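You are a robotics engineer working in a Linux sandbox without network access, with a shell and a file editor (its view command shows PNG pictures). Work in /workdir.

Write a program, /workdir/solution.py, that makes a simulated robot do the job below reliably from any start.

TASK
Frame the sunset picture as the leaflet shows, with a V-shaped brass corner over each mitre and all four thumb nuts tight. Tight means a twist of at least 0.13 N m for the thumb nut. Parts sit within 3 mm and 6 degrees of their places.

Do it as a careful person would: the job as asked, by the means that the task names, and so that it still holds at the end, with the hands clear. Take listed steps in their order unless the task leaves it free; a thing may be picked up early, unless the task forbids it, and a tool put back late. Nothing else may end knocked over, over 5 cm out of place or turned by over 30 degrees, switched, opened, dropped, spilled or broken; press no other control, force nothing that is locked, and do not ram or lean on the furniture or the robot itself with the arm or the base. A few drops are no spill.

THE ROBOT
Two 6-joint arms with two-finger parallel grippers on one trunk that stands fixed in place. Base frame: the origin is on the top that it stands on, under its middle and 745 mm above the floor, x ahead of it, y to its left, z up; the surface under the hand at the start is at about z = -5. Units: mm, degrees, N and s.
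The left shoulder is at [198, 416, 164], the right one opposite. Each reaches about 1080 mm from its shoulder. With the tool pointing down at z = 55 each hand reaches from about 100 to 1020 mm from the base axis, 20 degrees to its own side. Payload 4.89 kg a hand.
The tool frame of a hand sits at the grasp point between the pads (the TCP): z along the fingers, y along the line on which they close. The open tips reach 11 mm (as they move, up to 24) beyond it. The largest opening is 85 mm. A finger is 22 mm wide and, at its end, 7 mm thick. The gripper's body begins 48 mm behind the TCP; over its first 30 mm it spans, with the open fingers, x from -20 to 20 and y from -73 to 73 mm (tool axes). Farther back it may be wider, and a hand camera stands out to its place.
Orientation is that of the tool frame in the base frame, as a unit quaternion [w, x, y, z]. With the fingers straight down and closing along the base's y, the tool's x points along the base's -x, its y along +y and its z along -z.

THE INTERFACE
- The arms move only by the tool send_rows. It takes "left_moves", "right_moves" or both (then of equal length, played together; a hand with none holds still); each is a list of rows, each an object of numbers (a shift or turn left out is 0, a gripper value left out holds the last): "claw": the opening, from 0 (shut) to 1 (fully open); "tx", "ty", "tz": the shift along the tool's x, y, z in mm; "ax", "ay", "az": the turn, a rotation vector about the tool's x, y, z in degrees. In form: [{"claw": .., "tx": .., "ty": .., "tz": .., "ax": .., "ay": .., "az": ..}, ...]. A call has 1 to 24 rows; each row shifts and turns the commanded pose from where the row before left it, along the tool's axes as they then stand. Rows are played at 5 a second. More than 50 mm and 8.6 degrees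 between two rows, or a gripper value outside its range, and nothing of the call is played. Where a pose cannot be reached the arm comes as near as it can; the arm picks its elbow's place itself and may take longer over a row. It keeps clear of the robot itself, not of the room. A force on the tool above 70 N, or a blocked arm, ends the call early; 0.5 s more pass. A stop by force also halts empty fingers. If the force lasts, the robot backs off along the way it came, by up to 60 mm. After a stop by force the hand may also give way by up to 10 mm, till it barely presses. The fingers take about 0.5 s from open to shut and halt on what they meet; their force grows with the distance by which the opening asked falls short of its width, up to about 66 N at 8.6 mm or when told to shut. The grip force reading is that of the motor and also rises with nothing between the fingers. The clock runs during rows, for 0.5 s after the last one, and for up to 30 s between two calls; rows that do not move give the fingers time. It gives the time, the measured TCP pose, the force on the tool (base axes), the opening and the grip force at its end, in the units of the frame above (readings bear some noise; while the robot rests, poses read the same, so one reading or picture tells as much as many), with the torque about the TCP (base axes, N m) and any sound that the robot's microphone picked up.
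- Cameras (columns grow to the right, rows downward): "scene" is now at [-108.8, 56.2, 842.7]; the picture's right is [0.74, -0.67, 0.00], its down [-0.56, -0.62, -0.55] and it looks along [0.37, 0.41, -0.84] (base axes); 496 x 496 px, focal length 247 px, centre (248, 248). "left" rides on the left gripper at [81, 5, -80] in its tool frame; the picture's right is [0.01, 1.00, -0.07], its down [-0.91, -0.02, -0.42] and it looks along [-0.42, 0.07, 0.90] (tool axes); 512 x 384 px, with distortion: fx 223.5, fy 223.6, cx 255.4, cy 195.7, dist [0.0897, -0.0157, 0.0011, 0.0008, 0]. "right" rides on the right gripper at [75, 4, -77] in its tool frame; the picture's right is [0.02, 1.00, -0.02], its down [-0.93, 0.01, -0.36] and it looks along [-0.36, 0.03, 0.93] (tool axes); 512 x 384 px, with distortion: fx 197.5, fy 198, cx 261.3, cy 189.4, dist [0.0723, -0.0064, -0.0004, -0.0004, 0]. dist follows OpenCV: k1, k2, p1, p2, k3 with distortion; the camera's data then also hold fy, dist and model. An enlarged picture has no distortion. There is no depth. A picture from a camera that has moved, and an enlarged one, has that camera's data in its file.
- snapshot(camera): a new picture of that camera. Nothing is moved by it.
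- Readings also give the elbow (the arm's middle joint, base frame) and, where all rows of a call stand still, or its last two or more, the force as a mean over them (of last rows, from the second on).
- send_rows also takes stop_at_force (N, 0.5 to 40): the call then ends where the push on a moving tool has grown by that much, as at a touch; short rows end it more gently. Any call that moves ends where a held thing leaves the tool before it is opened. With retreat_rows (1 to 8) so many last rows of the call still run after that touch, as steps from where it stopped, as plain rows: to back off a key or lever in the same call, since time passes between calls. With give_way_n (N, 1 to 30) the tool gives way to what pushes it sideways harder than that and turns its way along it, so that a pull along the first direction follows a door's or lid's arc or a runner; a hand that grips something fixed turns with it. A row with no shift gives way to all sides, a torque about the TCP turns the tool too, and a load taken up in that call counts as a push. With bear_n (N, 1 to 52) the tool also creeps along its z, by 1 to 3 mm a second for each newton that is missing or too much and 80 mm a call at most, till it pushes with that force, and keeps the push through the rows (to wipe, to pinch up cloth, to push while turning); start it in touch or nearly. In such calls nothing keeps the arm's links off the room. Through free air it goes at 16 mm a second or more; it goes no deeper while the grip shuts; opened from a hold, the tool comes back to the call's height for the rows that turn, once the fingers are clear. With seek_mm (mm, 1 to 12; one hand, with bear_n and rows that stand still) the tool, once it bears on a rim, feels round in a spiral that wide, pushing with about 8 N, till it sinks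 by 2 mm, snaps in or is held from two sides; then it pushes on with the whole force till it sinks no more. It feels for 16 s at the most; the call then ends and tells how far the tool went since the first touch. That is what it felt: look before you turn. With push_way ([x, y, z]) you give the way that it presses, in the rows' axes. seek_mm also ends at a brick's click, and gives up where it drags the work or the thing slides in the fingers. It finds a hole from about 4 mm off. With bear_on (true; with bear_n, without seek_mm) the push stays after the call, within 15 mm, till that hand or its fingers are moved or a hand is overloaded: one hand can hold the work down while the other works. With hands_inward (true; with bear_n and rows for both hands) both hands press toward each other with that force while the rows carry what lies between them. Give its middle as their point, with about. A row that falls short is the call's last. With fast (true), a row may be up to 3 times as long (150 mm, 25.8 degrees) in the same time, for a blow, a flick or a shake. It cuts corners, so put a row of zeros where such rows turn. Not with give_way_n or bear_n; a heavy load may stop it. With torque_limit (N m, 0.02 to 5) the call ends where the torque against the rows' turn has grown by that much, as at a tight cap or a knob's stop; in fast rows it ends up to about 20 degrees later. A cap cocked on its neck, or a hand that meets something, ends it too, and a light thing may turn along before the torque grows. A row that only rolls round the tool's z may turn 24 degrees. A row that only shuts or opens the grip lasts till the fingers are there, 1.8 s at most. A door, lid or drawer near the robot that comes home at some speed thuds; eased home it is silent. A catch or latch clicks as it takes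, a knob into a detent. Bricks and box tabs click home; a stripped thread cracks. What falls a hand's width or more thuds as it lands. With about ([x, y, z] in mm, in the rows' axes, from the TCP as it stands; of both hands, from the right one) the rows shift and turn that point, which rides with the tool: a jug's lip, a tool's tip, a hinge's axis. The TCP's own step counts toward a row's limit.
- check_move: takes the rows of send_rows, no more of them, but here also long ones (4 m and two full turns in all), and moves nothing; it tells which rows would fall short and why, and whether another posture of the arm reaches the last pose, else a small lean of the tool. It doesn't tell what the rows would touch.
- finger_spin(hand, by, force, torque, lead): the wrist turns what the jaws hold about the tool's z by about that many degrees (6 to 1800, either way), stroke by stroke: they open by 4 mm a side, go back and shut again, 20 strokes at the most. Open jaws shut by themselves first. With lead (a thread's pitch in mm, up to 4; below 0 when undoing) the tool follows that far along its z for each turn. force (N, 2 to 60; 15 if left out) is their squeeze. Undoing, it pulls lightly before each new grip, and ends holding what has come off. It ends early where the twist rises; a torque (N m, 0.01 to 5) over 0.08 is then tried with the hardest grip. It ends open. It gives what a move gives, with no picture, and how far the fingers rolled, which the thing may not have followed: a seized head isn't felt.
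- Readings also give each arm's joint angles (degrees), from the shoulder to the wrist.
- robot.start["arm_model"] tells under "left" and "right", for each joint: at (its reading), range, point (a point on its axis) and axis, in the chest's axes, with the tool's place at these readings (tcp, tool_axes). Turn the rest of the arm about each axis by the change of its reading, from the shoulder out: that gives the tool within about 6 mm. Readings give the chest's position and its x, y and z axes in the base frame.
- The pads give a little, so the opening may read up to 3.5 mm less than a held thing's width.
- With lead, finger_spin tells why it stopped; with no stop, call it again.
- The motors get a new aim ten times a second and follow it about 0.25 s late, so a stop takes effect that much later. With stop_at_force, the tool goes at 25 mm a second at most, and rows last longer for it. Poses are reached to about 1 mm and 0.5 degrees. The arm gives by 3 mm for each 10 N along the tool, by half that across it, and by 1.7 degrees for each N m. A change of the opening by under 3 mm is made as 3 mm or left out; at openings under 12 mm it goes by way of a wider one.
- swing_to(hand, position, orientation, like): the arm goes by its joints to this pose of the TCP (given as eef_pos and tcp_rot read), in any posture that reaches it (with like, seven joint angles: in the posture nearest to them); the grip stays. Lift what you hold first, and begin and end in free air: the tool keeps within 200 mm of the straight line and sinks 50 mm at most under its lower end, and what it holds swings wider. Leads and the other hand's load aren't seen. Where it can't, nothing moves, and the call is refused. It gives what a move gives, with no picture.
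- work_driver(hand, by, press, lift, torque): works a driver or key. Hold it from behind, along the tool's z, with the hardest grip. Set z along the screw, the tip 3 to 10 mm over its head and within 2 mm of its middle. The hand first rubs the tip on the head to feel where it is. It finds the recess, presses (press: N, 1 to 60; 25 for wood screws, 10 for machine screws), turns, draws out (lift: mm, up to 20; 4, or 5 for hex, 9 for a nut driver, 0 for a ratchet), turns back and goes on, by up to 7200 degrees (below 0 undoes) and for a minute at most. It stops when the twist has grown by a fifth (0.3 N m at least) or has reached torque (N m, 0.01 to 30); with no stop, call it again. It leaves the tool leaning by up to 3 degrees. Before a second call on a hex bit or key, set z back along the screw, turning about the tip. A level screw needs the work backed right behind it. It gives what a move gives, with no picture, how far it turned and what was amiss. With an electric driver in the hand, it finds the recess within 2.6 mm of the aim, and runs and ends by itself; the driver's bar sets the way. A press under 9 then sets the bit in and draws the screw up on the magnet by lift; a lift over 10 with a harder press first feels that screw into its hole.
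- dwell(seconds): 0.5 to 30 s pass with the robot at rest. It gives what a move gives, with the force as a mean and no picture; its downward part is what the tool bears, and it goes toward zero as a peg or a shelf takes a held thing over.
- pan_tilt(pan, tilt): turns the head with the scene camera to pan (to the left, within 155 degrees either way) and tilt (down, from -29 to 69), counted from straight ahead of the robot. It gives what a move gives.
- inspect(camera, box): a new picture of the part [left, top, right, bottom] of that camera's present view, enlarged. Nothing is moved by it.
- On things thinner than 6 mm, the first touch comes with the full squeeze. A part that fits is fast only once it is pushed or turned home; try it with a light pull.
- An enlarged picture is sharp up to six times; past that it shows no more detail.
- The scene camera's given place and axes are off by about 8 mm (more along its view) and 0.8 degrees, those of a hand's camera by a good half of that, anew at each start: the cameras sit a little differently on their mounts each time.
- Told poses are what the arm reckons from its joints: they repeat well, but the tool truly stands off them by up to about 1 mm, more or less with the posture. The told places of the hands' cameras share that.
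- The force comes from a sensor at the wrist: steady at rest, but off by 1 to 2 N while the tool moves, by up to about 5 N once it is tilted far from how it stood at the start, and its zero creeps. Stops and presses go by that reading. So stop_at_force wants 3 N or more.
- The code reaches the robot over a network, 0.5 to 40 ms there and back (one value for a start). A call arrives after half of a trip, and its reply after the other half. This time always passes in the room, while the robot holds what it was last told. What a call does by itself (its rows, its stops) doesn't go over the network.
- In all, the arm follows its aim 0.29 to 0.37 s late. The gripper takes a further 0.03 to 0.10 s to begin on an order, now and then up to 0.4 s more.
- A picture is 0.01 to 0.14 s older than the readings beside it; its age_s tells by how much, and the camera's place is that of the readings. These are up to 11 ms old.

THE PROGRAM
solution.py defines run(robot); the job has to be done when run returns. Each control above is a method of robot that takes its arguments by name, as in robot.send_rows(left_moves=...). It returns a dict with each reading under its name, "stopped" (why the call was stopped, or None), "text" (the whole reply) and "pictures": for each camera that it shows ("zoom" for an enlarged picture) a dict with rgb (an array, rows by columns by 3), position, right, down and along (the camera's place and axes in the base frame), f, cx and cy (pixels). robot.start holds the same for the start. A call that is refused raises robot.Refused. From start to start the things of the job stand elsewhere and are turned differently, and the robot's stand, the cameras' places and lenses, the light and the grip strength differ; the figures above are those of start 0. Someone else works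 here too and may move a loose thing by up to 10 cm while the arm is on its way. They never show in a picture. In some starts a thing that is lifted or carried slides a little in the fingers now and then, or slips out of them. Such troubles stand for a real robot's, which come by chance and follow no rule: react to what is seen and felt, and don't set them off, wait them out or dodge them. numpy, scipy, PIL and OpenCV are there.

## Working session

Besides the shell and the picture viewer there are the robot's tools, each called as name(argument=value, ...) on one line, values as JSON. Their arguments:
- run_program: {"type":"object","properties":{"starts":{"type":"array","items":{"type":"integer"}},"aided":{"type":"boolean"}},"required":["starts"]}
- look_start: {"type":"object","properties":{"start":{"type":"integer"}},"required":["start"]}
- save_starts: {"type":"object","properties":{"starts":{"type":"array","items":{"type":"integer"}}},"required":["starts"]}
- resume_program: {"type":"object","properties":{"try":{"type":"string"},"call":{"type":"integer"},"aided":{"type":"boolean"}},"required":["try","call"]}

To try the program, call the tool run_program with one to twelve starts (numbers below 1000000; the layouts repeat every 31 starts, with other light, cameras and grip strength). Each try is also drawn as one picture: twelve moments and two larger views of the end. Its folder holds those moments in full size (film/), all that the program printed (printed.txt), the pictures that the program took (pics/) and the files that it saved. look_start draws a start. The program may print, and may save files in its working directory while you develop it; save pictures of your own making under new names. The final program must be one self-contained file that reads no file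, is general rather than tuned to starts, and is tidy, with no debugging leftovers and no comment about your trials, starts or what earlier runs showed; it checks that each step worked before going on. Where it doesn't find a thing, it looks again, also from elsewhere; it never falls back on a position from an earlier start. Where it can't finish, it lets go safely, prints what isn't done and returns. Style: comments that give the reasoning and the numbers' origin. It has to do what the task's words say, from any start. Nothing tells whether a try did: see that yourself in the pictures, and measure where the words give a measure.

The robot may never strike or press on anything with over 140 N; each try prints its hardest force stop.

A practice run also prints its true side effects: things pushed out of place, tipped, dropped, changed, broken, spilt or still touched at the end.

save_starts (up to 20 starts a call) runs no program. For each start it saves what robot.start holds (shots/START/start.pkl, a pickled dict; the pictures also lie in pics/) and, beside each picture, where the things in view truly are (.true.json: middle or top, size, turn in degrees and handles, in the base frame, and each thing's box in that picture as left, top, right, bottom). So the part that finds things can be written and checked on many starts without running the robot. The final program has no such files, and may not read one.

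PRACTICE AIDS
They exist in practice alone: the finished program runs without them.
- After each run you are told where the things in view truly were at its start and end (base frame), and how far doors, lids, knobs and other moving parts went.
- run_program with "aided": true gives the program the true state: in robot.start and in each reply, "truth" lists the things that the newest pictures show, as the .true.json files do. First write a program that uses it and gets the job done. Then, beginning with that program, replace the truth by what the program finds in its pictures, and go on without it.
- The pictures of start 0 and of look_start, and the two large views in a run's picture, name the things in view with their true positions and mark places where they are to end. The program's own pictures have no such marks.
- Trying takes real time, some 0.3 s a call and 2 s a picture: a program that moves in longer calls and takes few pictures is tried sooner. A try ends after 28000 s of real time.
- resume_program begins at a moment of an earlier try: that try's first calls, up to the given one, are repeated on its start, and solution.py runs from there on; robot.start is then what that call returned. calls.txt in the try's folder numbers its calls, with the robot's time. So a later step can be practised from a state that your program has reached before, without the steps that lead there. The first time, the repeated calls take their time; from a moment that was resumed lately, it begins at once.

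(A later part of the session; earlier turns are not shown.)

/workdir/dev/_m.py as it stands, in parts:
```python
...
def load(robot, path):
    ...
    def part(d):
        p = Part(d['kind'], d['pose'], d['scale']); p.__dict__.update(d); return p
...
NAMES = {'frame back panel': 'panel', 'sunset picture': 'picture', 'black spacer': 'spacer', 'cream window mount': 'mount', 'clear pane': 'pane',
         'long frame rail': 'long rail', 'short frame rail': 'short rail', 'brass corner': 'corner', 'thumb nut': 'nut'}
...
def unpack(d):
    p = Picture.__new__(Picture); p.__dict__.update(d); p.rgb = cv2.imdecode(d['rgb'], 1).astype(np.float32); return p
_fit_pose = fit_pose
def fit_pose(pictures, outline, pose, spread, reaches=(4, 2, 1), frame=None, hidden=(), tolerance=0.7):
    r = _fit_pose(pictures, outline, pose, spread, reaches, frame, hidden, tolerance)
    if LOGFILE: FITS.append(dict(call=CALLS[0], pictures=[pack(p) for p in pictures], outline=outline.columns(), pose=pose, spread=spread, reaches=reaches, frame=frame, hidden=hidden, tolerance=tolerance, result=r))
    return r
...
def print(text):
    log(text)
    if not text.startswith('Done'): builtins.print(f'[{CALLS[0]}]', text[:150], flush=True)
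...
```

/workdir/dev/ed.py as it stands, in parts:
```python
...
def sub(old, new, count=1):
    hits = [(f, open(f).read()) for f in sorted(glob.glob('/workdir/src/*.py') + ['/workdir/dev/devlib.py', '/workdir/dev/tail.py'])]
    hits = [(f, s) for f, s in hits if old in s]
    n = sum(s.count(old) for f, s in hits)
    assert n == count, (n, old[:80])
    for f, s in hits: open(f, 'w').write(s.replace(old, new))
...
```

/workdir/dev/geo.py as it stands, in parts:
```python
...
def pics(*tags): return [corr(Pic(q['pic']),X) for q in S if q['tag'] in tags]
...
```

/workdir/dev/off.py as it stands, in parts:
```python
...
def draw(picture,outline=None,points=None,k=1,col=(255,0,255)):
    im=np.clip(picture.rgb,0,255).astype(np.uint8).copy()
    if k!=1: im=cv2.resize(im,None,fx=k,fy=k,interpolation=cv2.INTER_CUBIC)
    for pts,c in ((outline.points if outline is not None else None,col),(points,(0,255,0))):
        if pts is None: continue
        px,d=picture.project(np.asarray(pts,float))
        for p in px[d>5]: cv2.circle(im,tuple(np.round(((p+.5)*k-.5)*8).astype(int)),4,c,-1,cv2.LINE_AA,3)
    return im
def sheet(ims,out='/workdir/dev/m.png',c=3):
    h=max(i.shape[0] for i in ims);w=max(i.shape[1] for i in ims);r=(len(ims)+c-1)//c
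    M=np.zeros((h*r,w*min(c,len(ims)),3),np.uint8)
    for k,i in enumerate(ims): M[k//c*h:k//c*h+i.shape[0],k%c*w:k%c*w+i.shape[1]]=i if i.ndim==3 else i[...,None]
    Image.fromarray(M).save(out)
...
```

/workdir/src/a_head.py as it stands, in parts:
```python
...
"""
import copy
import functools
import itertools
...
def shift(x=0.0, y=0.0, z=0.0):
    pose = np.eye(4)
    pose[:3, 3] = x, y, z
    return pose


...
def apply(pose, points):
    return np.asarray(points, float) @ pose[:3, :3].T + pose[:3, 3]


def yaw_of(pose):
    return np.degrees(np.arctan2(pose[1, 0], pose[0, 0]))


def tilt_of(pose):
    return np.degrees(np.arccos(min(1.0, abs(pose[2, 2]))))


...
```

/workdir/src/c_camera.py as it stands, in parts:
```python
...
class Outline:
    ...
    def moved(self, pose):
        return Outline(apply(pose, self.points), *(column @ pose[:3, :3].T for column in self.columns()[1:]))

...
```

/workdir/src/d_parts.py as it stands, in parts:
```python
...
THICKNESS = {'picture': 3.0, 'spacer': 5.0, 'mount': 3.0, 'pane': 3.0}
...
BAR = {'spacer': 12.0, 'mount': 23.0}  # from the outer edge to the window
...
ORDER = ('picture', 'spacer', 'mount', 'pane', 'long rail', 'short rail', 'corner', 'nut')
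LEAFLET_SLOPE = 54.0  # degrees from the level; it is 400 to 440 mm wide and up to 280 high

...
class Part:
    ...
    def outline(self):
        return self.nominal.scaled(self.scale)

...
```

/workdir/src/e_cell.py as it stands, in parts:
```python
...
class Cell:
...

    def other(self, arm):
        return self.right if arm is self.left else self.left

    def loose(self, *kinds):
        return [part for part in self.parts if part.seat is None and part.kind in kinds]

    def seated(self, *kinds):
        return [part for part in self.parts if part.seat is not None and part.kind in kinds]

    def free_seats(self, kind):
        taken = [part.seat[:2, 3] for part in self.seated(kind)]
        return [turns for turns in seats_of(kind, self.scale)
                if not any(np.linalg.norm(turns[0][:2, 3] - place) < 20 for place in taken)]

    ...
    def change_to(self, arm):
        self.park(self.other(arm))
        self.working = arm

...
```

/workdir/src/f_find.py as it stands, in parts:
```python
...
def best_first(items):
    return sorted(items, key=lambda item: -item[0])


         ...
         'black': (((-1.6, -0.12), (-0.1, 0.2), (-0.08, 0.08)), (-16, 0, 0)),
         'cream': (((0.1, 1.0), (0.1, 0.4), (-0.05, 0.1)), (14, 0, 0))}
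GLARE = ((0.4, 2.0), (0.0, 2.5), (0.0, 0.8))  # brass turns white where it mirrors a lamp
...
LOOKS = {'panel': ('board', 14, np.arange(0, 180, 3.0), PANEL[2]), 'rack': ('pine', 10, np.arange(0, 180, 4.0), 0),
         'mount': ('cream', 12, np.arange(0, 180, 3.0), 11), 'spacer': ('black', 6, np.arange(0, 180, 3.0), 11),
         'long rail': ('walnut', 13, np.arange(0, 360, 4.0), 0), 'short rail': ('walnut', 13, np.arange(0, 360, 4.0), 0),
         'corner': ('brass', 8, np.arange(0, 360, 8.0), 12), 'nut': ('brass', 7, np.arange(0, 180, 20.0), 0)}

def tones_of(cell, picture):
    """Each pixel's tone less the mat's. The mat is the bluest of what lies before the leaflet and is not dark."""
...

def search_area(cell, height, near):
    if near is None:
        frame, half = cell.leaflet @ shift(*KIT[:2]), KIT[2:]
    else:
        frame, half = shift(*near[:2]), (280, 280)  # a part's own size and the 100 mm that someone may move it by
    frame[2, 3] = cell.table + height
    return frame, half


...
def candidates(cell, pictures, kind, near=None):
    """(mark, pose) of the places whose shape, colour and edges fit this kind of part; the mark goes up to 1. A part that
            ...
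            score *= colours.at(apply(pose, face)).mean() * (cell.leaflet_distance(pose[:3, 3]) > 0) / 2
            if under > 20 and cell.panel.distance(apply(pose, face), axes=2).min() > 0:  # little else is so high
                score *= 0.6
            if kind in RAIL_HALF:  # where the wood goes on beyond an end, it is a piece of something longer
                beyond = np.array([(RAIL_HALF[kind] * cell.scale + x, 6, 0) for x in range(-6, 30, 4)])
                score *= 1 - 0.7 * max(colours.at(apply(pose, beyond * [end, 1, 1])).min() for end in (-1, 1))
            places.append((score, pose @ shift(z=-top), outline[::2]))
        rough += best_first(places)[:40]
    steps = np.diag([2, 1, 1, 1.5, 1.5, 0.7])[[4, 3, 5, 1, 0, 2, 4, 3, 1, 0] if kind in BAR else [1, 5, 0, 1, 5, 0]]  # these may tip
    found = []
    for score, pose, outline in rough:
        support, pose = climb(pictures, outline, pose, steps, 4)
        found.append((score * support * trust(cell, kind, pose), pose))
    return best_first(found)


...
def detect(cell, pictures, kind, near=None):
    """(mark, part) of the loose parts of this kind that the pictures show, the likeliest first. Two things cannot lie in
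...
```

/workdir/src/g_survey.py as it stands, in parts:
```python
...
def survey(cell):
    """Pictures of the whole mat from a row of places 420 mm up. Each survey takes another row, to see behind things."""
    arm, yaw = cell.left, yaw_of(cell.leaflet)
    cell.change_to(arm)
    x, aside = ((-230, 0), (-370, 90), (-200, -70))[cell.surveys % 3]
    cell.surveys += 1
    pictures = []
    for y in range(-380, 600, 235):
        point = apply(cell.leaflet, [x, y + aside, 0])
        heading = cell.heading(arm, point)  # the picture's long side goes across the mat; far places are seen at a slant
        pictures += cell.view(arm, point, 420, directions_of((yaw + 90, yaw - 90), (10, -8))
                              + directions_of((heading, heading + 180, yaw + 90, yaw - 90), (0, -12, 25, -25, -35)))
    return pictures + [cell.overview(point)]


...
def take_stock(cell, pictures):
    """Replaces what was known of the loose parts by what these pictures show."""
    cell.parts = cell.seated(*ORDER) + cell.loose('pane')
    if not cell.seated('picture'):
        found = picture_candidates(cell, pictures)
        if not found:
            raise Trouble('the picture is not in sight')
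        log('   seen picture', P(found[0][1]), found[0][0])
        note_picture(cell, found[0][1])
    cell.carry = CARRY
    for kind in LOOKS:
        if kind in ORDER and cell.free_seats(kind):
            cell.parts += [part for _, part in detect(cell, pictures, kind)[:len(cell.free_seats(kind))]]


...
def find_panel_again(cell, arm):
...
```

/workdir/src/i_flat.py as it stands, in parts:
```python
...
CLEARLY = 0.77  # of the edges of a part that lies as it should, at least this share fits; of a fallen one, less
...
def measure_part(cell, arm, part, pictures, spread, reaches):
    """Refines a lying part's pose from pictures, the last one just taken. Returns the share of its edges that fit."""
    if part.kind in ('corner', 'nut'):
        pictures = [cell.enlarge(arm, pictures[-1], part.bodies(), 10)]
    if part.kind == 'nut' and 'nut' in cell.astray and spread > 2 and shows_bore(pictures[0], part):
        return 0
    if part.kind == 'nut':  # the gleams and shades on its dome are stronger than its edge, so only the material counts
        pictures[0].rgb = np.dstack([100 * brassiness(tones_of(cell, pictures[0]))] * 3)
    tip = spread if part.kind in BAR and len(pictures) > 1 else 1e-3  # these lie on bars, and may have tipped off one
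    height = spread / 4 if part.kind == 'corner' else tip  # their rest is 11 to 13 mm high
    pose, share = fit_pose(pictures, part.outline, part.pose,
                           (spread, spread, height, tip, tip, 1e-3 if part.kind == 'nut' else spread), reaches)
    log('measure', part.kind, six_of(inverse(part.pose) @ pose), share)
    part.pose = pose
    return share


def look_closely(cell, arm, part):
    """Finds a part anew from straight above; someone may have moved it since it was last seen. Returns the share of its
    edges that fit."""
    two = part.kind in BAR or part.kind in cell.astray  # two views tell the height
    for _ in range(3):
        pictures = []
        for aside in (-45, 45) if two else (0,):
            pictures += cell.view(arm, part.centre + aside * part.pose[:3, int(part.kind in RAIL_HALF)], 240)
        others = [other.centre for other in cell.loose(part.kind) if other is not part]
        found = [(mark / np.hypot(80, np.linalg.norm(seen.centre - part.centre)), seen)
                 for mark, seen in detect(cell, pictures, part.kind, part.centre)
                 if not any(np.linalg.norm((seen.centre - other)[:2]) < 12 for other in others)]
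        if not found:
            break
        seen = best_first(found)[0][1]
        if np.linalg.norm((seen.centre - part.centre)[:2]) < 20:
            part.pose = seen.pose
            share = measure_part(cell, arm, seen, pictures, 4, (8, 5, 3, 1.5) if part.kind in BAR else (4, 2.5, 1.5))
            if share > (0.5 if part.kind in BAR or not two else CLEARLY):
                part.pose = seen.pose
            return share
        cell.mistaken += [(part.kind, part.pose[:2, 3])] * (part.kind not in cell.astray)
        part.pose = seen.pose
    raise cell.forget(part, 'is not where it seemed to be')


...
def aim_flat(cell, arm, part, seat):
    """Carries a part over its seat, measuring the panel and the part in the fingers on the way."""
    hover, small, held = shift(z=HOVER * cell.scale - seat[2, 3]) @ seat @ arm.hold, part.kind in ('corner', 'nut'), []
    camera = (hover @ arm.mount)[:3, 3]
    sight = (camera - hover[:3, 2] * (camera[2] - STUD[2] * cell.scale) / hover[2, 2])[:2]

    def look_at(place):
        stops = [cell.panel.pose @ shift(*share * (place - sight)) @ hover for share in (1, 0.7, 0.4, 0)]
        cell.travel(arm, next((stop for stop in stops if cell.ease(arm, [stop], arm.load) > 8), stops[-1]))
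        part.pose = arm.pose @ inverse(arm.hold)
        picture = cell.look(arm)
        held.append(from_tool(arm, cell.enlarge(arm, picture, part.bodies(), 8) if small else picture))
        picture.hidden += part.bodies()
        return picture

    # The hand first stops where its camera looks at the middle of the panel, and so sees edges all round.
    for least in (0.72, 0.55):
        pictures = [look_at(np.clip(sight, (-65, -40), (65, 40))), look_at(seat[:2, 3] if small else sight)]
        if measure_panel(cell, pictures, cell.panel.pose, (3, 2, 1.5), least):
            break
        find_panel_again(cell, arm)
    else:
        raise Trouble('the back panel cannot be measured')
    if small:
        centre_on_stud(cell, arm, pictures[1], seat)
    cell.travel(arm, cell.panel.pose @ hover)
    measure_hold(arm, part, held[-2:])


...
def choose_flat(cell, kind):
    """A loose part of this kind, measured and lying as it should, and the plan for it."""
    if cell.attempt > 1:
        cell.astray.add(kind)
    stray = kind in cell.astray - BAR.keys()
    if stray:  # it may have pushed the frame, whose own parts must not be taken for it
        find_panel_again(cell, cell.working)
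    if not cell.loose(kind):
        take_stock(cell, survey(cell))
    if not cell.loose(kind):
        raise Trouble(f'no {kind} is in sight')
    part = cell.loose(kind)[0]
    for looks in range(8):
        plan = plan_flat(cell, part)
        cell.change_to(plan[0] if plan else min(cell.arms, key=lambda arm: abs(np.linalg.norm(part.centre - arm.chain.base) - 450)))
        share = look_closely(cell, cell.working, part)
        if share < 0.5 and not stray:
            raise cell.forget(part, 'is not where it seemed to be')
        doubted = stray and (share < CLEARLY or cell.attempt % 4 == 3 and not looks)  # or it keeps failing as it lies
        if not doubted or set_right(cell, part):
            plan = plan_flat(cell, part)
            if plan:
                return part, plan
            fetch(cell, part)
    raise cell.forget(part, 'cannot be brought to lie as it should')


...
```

```bash
cd /workdir && cat dev/ed.py && python3 - <<'EOF'
exec(open('dev/ed.py').read())
sub("""    pose, share = fit_pose(pictures, part.outline, part.pose,
                           (spread, spread, height, tip, tip, 1e-3 if part.kind == 'nut' else spread), reaches)
""", """    spreads = spread, spread, height, tip, tip, 1e-3 if part.kind == 'nut' else spread
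    # The spacer's two edges and its shadow's are easily taken for each other, so its fit starts from places round about.
    asides = itertools.product((0, -10, 10) if part.kind == 'spacer' else (0,), repeat=2)
    fits = [fit_pose(pictures, part.outline, part.pose @ shift(*aside), spreads, reaches) for aside in asides]
    pose, share = max(fits, key=lambda fit: fit[1] + 0.1 * (fit is fits[0] and len(pictures) == 1))
""")
sub("""        found = [(mark / np.hypot(80, np.linalg.norm(seen.centre - part.centre)), seen)
                 for mark, seen in detect(cell, pictures, part.kind, part.centre)
                 if not any(np.linalg.norm((seen.centre - other)[:2]) < 12 for other in others)]
        if not found:
            break
        seen = best_first(found)[0][1]
        if np.linalg.norm((seen.centre - part.centre)[:2]) < 20:
            part.pose = seen.pose
            share = measure_part(cell, arm, seen, pictures, 4, (8, 5, 3, 1.5) if part.kind in BAR else (4, 2.5, 1.5))
            if share > (0.5 if part.kind in BAR or not two else CLEARLY):
                part.pose = seen.pose
            return share
""", """        found = best_first((mark / np.hypot(80, np.linalg.norm(seen.centre - part.centre)), mark, seen)
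                           for mark, seen in detect(cell, pictures, part.kind, part.centre)
                           if not any(np.linalg.norm((seen.centre - other)[:2]) < 12 for other in others))
        if not found:
            break
        _, mark, seen = found[0]
        if np.linalg.norm((seen.centre - part.centre)[:2]) < 20:
            part.pose = seen.pose
            share = measure_part(cell, arm, seen, pictures, 4, (6, 4, 2.5, 1.5) if part.kind in BAR else (4, 2.5, 1.5))
            if LOOKS[part.kind][0] == 'brass' and mark < 0.3 and share < CLEARLY:  # a joint in a pine rest reaches 0.26
                break
            if share > (0.5 if part.kind in BAR or not two else CLEARLY):
                part.pose = seen.pose
            cell.parts += [other for _, mark, other in found[1:] if mark > 0.42]  # the survey may have missed these
            return share
""")
sub("""    # The hand first stops where its camera looks at the middle of the panel, and so sees edges all round.
    for least in (0.72, 0.55):
        pictures = [look_at(np.clip(sight, (-65, -40), (65, 40))), look_at(seat[:2, 3] if small else sight)]
""", """    # The hand first stops where its camera looks at the middle of the panel, and so sees edges all round. Spacer and mount
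    # would hide the panel's near end from there, so that is looked at through their window.
    first = np.clip(sight, (-65, -40), (65, 40)) + 75 * hover[:2, 0] * (part.kind in BAR)
    for least in (0.72, 0.55):
        pictures = [look_at(first), look_at(seat[:2, 3] if small else sight)]
""")
sub("""    if stray:  # it may have pushed the frame, whose own parts must not be taken for it
""", """    if cell.attempt:  # the last attempt may have pushed the frame, whose own parts must not be taken for loose ones
""")
sub("""    arm, yaw = cell.left, yaw_of(cell.leaflet)
    cell.change_to(arm)
    x, aside = ((-230, 0), (-370, 90), (-200, -70))[cell.surveys % 3]
    cell.surveys += 1
    pictures = []
    for y in range(-380, 600, 235):
        point = apply(cell.leaflet, [x, y + aside, 0])
""", """    x, aside = ((-230, 0), (-370, 90), (-200, -70))[cell.surveys % 3]
    cell.surveys += 1
    pictures, yaw = [], yaw_of(cell.leaflet)
    for y in range(-380, 600, 235):
        point = apply(cell.leaflet, [x, y + aside, 0])
        arm = cell.handiest(point)
        cell.change_to(arm)
""")
sub("""        cell.change_to(plan[0] if plan else min(cell.arms, key=lambda arm: abs(np.linalg.norm(part.centre - arm.chain.base) - 450)))
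""", """        cell.change_to(plan[0] if plan else cell.handiest(part.centre))
""")
sub("""    def other(self, arm):
""", """    def handiest(self, point):
        \"\"\"The arm for which a point is nearest to the middle of its reach.\"\"\"
        return min(self.arms or [self.left], key=lambda arm: abs(np.linalg.norm(point - arm.chain.base) - 450))

    def other(self, arm):
""")
EOF
grep -n "survey(cell)" src/*.py; cat src/j_nuts.py | sed -n '1,145p'
```

```text
import glob
def sub(old, new, count=1):
    hits = [(f, open(f).read()) for f in sorted(glob.glob('/workdir/src/*.py') + ['/workdir/dev/devlib.py', '/workdir/dev/tail.py'])]
    hits = [(f, s) for f, s in hits if old in s]
    n = sum(s.count(old) for f, s in hits)
    assert n == count, (n, old[:80])
    for f, s in hits: open(f, 'w').write(s.replace(old, new))
def block(first, until, new):
    """replace from `first` up to (not including) `until`"""
    hits = [(f, open(f).read()) for f in sorted(glob.glob('/workdir/src/*.py'))]
    hits = [(f, s) for f, s in hits if first in s]
    assert len(hits) == 1 and hits[0][1].count(first) == 1, first
    f, s = hits[0]; a = s.index(first); b = s.index(until, a + 1) if until else len(s)
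    open(f, 'w').write(s[:a] + new + s[b:])
src/g_survey.py:23:def survey(cell):
src/g_survey.py:42:    pictures = survey(cell)
src/h_sheets.py:171:        take_stock(cell, survey(cell))
src/i_flat.py:303:        take_stock(cell, survey(cell))

# ---------------------------------------------------------------------------------------------------------------------
# Tightening the nuts

# Single readings of the twist scatter by 0.03 N m, so means count: the more readings, the nearer their mean may be to the
# 0.13 asked. From about 0.2 on, weak fingers slip or the whole frame turns.
TIGHT = ((2, 0.32), (4, 0.24), (8, 0.19), (12, 0.17))


def over_stud(cell, place):
    """The tool on a stud's axis. With the tips 3.5 mm over the brass, the pads cover the nut on its whole way down."""
    return shift(*place[:3, 3]) @ shift(z=3.5 + tip_reach(2 * NUT_RADIUS * cell.scale)) @ DOWN


def stroke_range(cell, arm, tool, room=3):
    """The widest range of the last joint in which the hand can turn about the tool's axis, or None if that is small."""
    joints = arm.chain.solve(lying(*tool[:3, 3], cell.heading(arm, tool[:3, 3])) @ DOWN)
    if joints is None or 3 * arm.chain.slack(joints) < room:
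        return None
    runs = [[]]
    for angle in range(-165, 166, 15):
        joints[5] = arm.chain.roll_sign * angle
        if cell.clearance(arm, joints, parked=True) > room + 5:
            runs[-1].append(angle)
        else:
            runs.append([])
    run = max(runs, key=len)
    return (run[0], run[-1]) if len(run) > 7 else None


def twist(arm, width, room, force):
    """Turns on with about this grip force, 2 degrees at a time. True once the nut is tight, False if it runs freely."""
    zeros, twists = [], []
    for _ in range(4):
        arm.play([arm.aim])
        zeros.append(arm.torque[2])
    for squeeze in (2.5, 5.5, 9):  # no harder than need be: hard pads chatter on the knurl, which shakes the frame along
        arm.grip(width - squeeze)
        if arm.reading('grip_force') > force:
            break
    for _ in range(int(room / 2)):
        arm.play([arm.aim @ turn('z', 2)] * 2)
        twists.append(arm.torque[2] - np.mean(zeros))
        if any(len(twists) >= count and np.mean(twists[-count:]) > enough for count, enough in TIGHT):
            log('twists', squeeze, arm.reading('grip_force'), np.array(twists))
            return True
        if len(twists) >= 16 and np.mean(twists[-8:]) < 0.04:
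            break
    log('twists', squeeze, arm.reading('grip_force'), np.array(twists))
    return False


def tighten(cell, nut):
    """Runs a nut down in strokes with a light grip, and then tightens it. It has about 8 turns to go."""
    width, tool = grip_width(nut), over_stud(cell, nut.pose)
    ranges = [(arm, stroke_range(cell, arm, tool)) for arm in cell.arms]
    arm, span = next((pair for pair in ranges if pair[1]), (None, None))
    if arm is None:
        raise Trouble('neither hand can turn this nut')
    cell.change_to(arm)
    joints = arm.chain.solve(lying(*tool[:3, 3], cell.heading(arm, tool[:3, 3])) @ DOWN)
    joints[5] = arm.chain.roll_sign * np.clip(arm.chain.roll_sign * arm.joints[5], *span)
    tool = arm.chain.forward(joints)
    cell.travel(arm, shift(z=30) @ tool, opening=width + 10)
    if arm.lower(tool, step=4) and arm.pose[2, 3] > tool[2, 3] + 2:
        raise Trouble('the fingers met something beside the nut')
    turned, force = 0, 33
    while turned < 12 * 360 and not nut.done:
        arm.roll(span[0], advance=round(arm.aim[2, 3] - tool[2, 3], 1))
        arm.grip(width - 2.5)
        if abs(arm.opening - width) > 1.7:
            raise cell.forget(nut, 'has left its stud')
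        stiff = arm.roll(span[1], advance=1.2, torque_limit=0.08)  # the advance presses the nut into its thread
        turned += arm.chain.roll_sign * arm.joints[5] - span[0]
        log('stroke', round(turned), stiff, arm.opening, arm.force, arm.torque[2])
        arm.grip(width + 8)
        if stiff:
            arm.roll(span[0], advance=round(arm.aim[2, 3] - tool[2, 3], 1))
            nut.done, force = twist(arm, width, min(span[1] - span[0], 80), force), force + 8
            turned += arm.chain.roll_sign * arm.joints[5] - span[0]
            arm.grip(width + 8)
    arm.rise(45)
    if not nut.done:
        raise Trouble('the nut does not get tight')


def slide_frame(cell):
    """Slides the frame by one of its rails, if a stud stands so close to a base that no hand can turn a nut on it."""
    studs = [turns[0] for turns in cell.free_seats('nut')] + [nut.seat for nut in cell.seated('nut') if not nut.done]

    @functools.lru_cache(maxsize=None)
    def workable(x, y, z, room):
        return any(stroke_range(cell, arm, over_stud(cell, shift(x, y, z)), room) for arm in cell.arms)

    def all_workable(pose, room, grid):
        return all(workable(*np.round((pose @ stud)[:2, 3] / grid) * grid, round((pose @ stud)[2, 3]), room) for stud in studs)

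    pictures = find_panel_again(cell, cell.working)  # it may have turned along with the last nut
    if all_workable(cell.panel.pose, 6, 1):
        return
    start = cell.panel.pose
    mat = Map(pictures, [likeness(tones_of(cell, picture), MAT) for picture in pictures], *search_area(cell, 0, start[:3, 3]), 4)
    things = mat.points[(mat.values < 0.5) & (cell.panel.distance(mat.points, axes=2) > 15)]
    moves = []
    for x, y, yaw in itertools.product(range(-140, 141, 10), range(-140, 141, 10), range(-24, 25, 8)):
        moves.append((np.hypot(x, y) + abs(yaw), start @ lying(x, y, 0, yaw)))
    plans = []
    for cost, goal in sorted(moves, key=lambda move: move[0]):
        if plans and cost > -best_first(plans)[0][0]:
            break
        if all_workable(goal, 14, 5):
            swept = np.min([Part('panel', between(start, goal, share), cell.scale).distance(things, axes=2)
                            for share in (0.25, 0.5, 0.75, 1)], axis=0)
            for arm, rail in itertools.product(cell.arms, cell.seated(*RAIL_HALF)):
                for grip, extra in grips_of(rail, 0)[:2]:
                    if cell.ease(arm, [pose @ rail.seat @ grip for pose in (shift(z=40) @ start, start, goal)]) > 8:
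                        extra += 20 * (arm is not cell.working) + 2 * (rail.kind == 'short rail')
                        plans.append((-cost - extra - 4 * np.sum(swept < 10), arm, rail, grip, goal))
    if not plans:
        raise Trouble('there is no place for the frame at which all its nuts can be turned')
    _, arm, rail, grip, goal = best_first(plans)[0]
    log('slide', best_first(plans)[0][0], arm.name, rail.kind, six_of(inverse(start) @ goal))
    cell.change_to(arm)
    hold, width = rail.seat @ grip, grip_width(rail)
    cell.travel(arm, shift(z=25) @ start @ hold, opening=width + 10)
    if arm.lower(start @ hold) and arm.pose[2, 3] > (start @ hold)[2, 3] + 2.5:
        raise Trouble('the fingers met something beside the rail')
    arm.grip(0)
    hold, count = inverse(start) @ arm.aim, int(max(apart(start, goal)[0] / 4, apart(start, goal)[1] / 2)) + 1
    arm.play([between(start, goal, (i + 1) / count) @ hold for i in range(count)], stop_at_force=25)
    log('slid', arm.force, arm.torque)
    cell.set_panel(lying(*(arm.pose @ inverse(hold))[:2, 3], start[2, 3], yaw_of(arm.pose @ inverse(hold))))
    arm.grip(width + 8)
    arm.rise(40)
    find_panel_again(cell, arm)
    if not all_workable(cell.panel.pose, 6, 1):
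        raise Trouble('the frame did not slide far enough')


def screw_on(cell):
    slide_frame(cell)
    if all(nut.done for nut in cell.seated('nut')):
        put_flat(cell, 'nut')
    tighten(cell, cell.seated('nut')[-1])
```

```bash
cd /workdir && python3 - <<'EOF'
exec(open('dev/ed.py').read())
sub("""        find_panel_again(cell, cell.working)
    if not cell.loose(kind):
        take_stock""", """        with contextlib.suppress(Trouble):  # a fallen card may hide it
            find_panel_again(cell, cell.working)
    if not cell.loose(kind):
        take_stock""")
sub("import copy\n", "import contextlib\nimport copy\n")
EOF
cat > dev/t52.py <<'EOF'
exec(open('dev/off.py').read())
ims = []
for n, calls in ((321, (176,)), (323, (361,))):
    run = f'runs/042_start{n}'; cell = load(None, run + '/state_drop.pkl')
    for p in [unpack(p) for p in pickle.load(open(run + '/pics.pkl', 'rb')) if p['call'] in calls]:
        t = cv2.GaussianBlur(np.float32(tones_of(cell, p)), (0, 0), 1)
        g = p.grain; hsv = np.dstack([(np.degrees(np.arctan2(g[..., 1], g[..., 0])) % 360) / 2, 255 + 0 * g[..., 0], 255 * np.clip(np.hypot(g[..., 0], g[..., 1]), 0, 1)]).astype(np.uint8)
        ims += [np.uint8(np.clip(128 + 1200 * t[..., 2], 0, 255)), np.uint8(np.clip(100 + 300 * t[..., 1], 0, 255)), cv2.cvtColor(hsv, cv2.COLOR_HSV2RGB)]
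sheet(ims)
EOF
python3 dev/t52.py; sed -n 1,70p src/c_camera.py | grep -n "grain" -A9 | head -30
```

```text
34:    def grain(self):
35-        """Which way the edges run: a vector at twice the angle of their normal, of length 1 where one is clear."""
36-        gy, gx = np.gradient(np.log(cv2.GaussianBlur(self.rgb, (0, 0), 0.8) + 20), axis=(0, 1))
37-        field = np.dstack([(gx * gx - gy * gy).sum(2), (2 * gx * gy).sum(2)])
38-        return cv2.GaussianBlur(field / ((gx * gx + gy * gy).sum(2) + 0.02 ** 2)[..., None], (0, 0), 1.2)
39-
40-    def project(self, points, pose=None):
41-        """Pixel places and depths of points. What lies behind or far beside the camera lands outside the picture."""
42-        local = apply(inverse(self.pose if pose is None else pose), points)
43-        depth = local[..., 2]
```

View /workdir/dev/m.png

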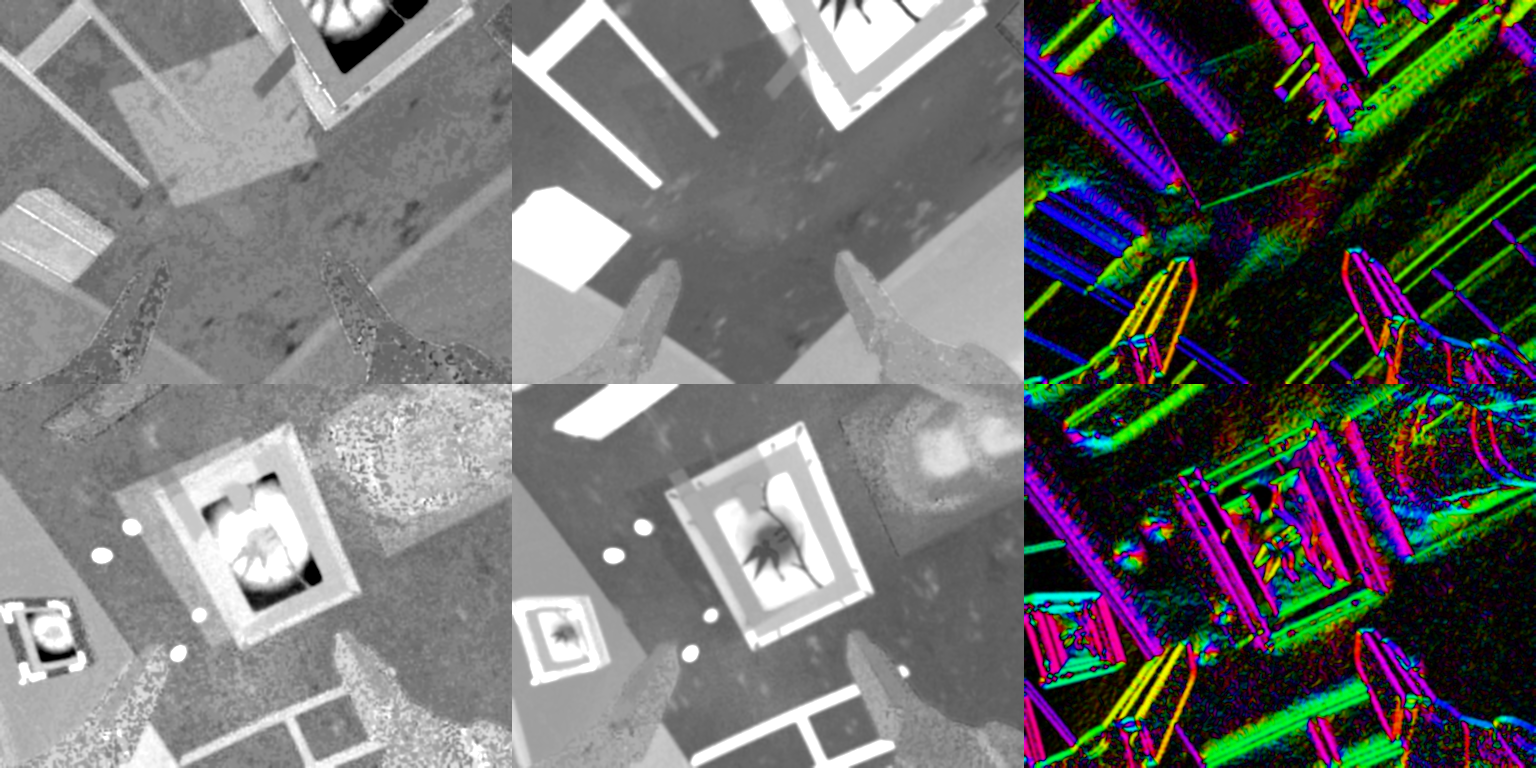

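```bash
cd /workdir && python3 - <<'EOF'
exec(open('dev/ed.py').read())
sub("""         'cream': (((0.1, 1.0), (0.1, 0.4), (-0.05, 0.1)), (14, 0, 0))}""",
    """         'cream': (((0.1, 1.0), (0.1, 0.4), (-0.05, 0.1)), (14, 0, 0)),
         'paper': (((0.15, 2.0), (-0.05, 0.45), (-0.08, 0.1)), (14, 0, 0)),
         'glass': (((0.25, 2.0), (-0.1, 0.1), (-0.1, 0.1)), (10, 0, 0))}  # in a picture of the tint alone""")
sub("""'nut': ('brass', 7, np.arange(0, 180, 20.0), 0)}""", """'nut': ('brass', 7, np.arange(0, 180, 20.0), 0),
         'picture': ('paper', 8, np.arange(0, 180, 3.0), 0), 'pane': ('glass', 8, np.arange(0, 180, 3.0), 0)}""")
sub("        if kind in ORDER and cell.free_seats(kind):", "        if kind in ORDER and kind not in UPRIGHT and cell.free_seats(kind):")
sub("""LEAFLET_SLOPE = 54.0""", """UPRIGHT = ('picture', 'pane')  # these stand in the rack
LEAFLET_SLOPE = 54.0""")
sub("[4, 3, 5, 1, 0, 2, 4, 3, 1, 0] if kind in BAR else", "[4, 3, 5, 1, 0, 2, 4, 3, 1, 0] if kind in THICKNESS else")
sub("""def search_area(cell, height, near):""", '''def tint_of(cell, picture):
    """A grey picture of the pane's faint blue-green tint. Wood and card are green only in proportion to their warmth."""
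    tinted = copy.copy(picture)
    tint = cv2.GaussianBlur(np.float32(tones_of(cell, picture) @ [0, -1.5, 10]), (0, 0), 1)
    tinted.rgb = np.dstack([80 * np.exp(np.clip(tint, -0.5, 0.8))] * 3)
    return tinted


def search_area(cell, height, near):''')
EOF
cat > dev/t53.py <<'EOF'
exec(open('dev/off.py').read())
ims = []
for n in map(int, sys.argv[2:]):
    run = f'runs/{sys.argv[1]}_start{n}'; cell = load(None, run + '/state_drop.pkl'); c0 = CALLS[0]
    kind = 'pane' if cell.seated('mount') else 'picture'; cell.astray.add(kind)
    ps = [unpack(p) for p in pickle.load(open(run + '/pics.pkl', 'rb')) if p['call'] > c0][:3]
    t = [t for t in ps[-1].truth if NAMES.get(t['name']) == kind][0]
    for pictures in (ps[:1], ps[1:]):
        t0 = time.time(); shown = [tint_of(cell, p) for p in pictures] if kind == 'pane' else pictures
        part = Part(kind, np.eye(4), cell.scale); cs = candidates(cell, shown, kind, np.array(t['centre'])); out = []
        for mark, pose in cs[:8]:
            pose, share = _fit_pose(shown, part.outline, pose, (5,) * 6, (8, 5, 3, 2), tolerance=1.2)
            out.append((share, mark, pose))
        share, mark, pose = best_first(out)[0]
        print(n, kind, len(pictures), f'share {share:.2f} mark {mark:.2f} top {cs[0][0]:.2f}', (pose[:3, 3] + [0, 0, 1.5] - t['centre']).round(1), round(tilt_of(pose)), t['tilt'], f'{time.time() - t0:.0f}s', [(round(float(s), 2), round(float(m), 2)) for s, m, p in out if np.linalg.norm(p[:3, 3] - t['centre']) > 20][:3], flush=True)
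    if kind == 'pane': ims += [draw(p, part.outline.moved(pose)) for p in shown]
if ims: sheet(ims, c=2)
EOF
(python3 dev/t53.py 042 321 323 316 320 > /tmp/a.txt 2>&1 & python3 dev/t53.py 042 324 325 327 328 326 > /tmp/b.txt 2>&1; wait); cat /tmp/a.txt /tmp/b.txt
```

```text
321 pane 1 share 0.67 mark 0.27 top 0.32 [-0.2  1.5 -4. ] 8 172 5s []
321 pane 2 share 0.76 mark 0.32 top 0.32 [-0.1 -0.1 -1. ] 8 172 7s []
323 pane 1 share 0.58 mark 0.07 top 0.08 [-0.2 -2.4 -2.6] 9 12 6s [(0.45, 0.05)]
323 pane 2 share 0.59 mark 0.04 top 0.09 [-38.8  -1.3  -9.3] 2 12 9s [(0.59, 0.04), (0.56, 0.04), (0.39, 0.03)]
316 picture 1 share 0.98 mark 0.35 top 0.35 [ 0.3 -0.7  1.1] 13 167 7s [(0.89, 0.28), (0.89, 0.24), (0.89, 0.13)]
316 picture 2 share 0.98 mark 0.17 top 0.34 [ 0.1  0.1 -0.1] 13 167 9s [(0.92, 0.34), (0.92, 0.23), (0.92, 0.1)]
320 picture 1 share 1.00 mark 0.45 top 0.45 [0.7 0.6 2. ] 15 165 7s []
320 picture 2 share 0.99 mark 0.28 top 0.28 [0.8 0.5 1.1] 15 165 10s []
324 picture 1 share 1.00 mark 0.77 top 0.77 [-0.7  0.4  1.6] 2 2 7s []
324 picture 2 share 1.00 mark 0.77 top 0.77 [-0.1  0.2  0.2] 2 2 9s [(0.44, 0.23)]
325 picture 1 share 0.99 mark 0.65 top 0.65 [0.2 0.3 3.3] 13 13 7s [(0.68, 0.3)]
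325 picture 2 share 1.00 mark 0.59 top 0.59 [0.7 0.5 1.9] 13 13 10s []
327 picture 1 share 1.00 mark 0.49 top 0.49 [0.7 0.2 2.4] 9 9 7s [(1.0, 0.19)]
327 picture 2 share 1.00 mark 0.40 top 0.40 [ 1.3 -0.1  1.1] 9 9 10s [(0.53, 0.17)]
328 picture 1 share 1.00 mark 0.48 top 0.71 [-0.8  0.7  1.5] 4 5 7s [(0.97, 0.71), (0.97, 0.49)]
328 picture 2 share 1.00 mark 0.37 top 0.44 [-1.8 -0.2 -0.7] 5 5 10s [(0.97, 0.44), (0.89, 0.21)]
326 picture 1 share 1.00 mark 0.82 top 0.82 [ 171.7 -134.3  -62.4] 0 90 7s [(1.0, 0.82), (1.0, 0.58), (1.0, 0.3)]
326 picture 2 share 1.00 mark 0.52 top 0.52 [ 171.9 -134.1  -62.7] 0 90 9s [(1.0, 0.52), (1.0, 0.37), (0.64, 0.2)]
```

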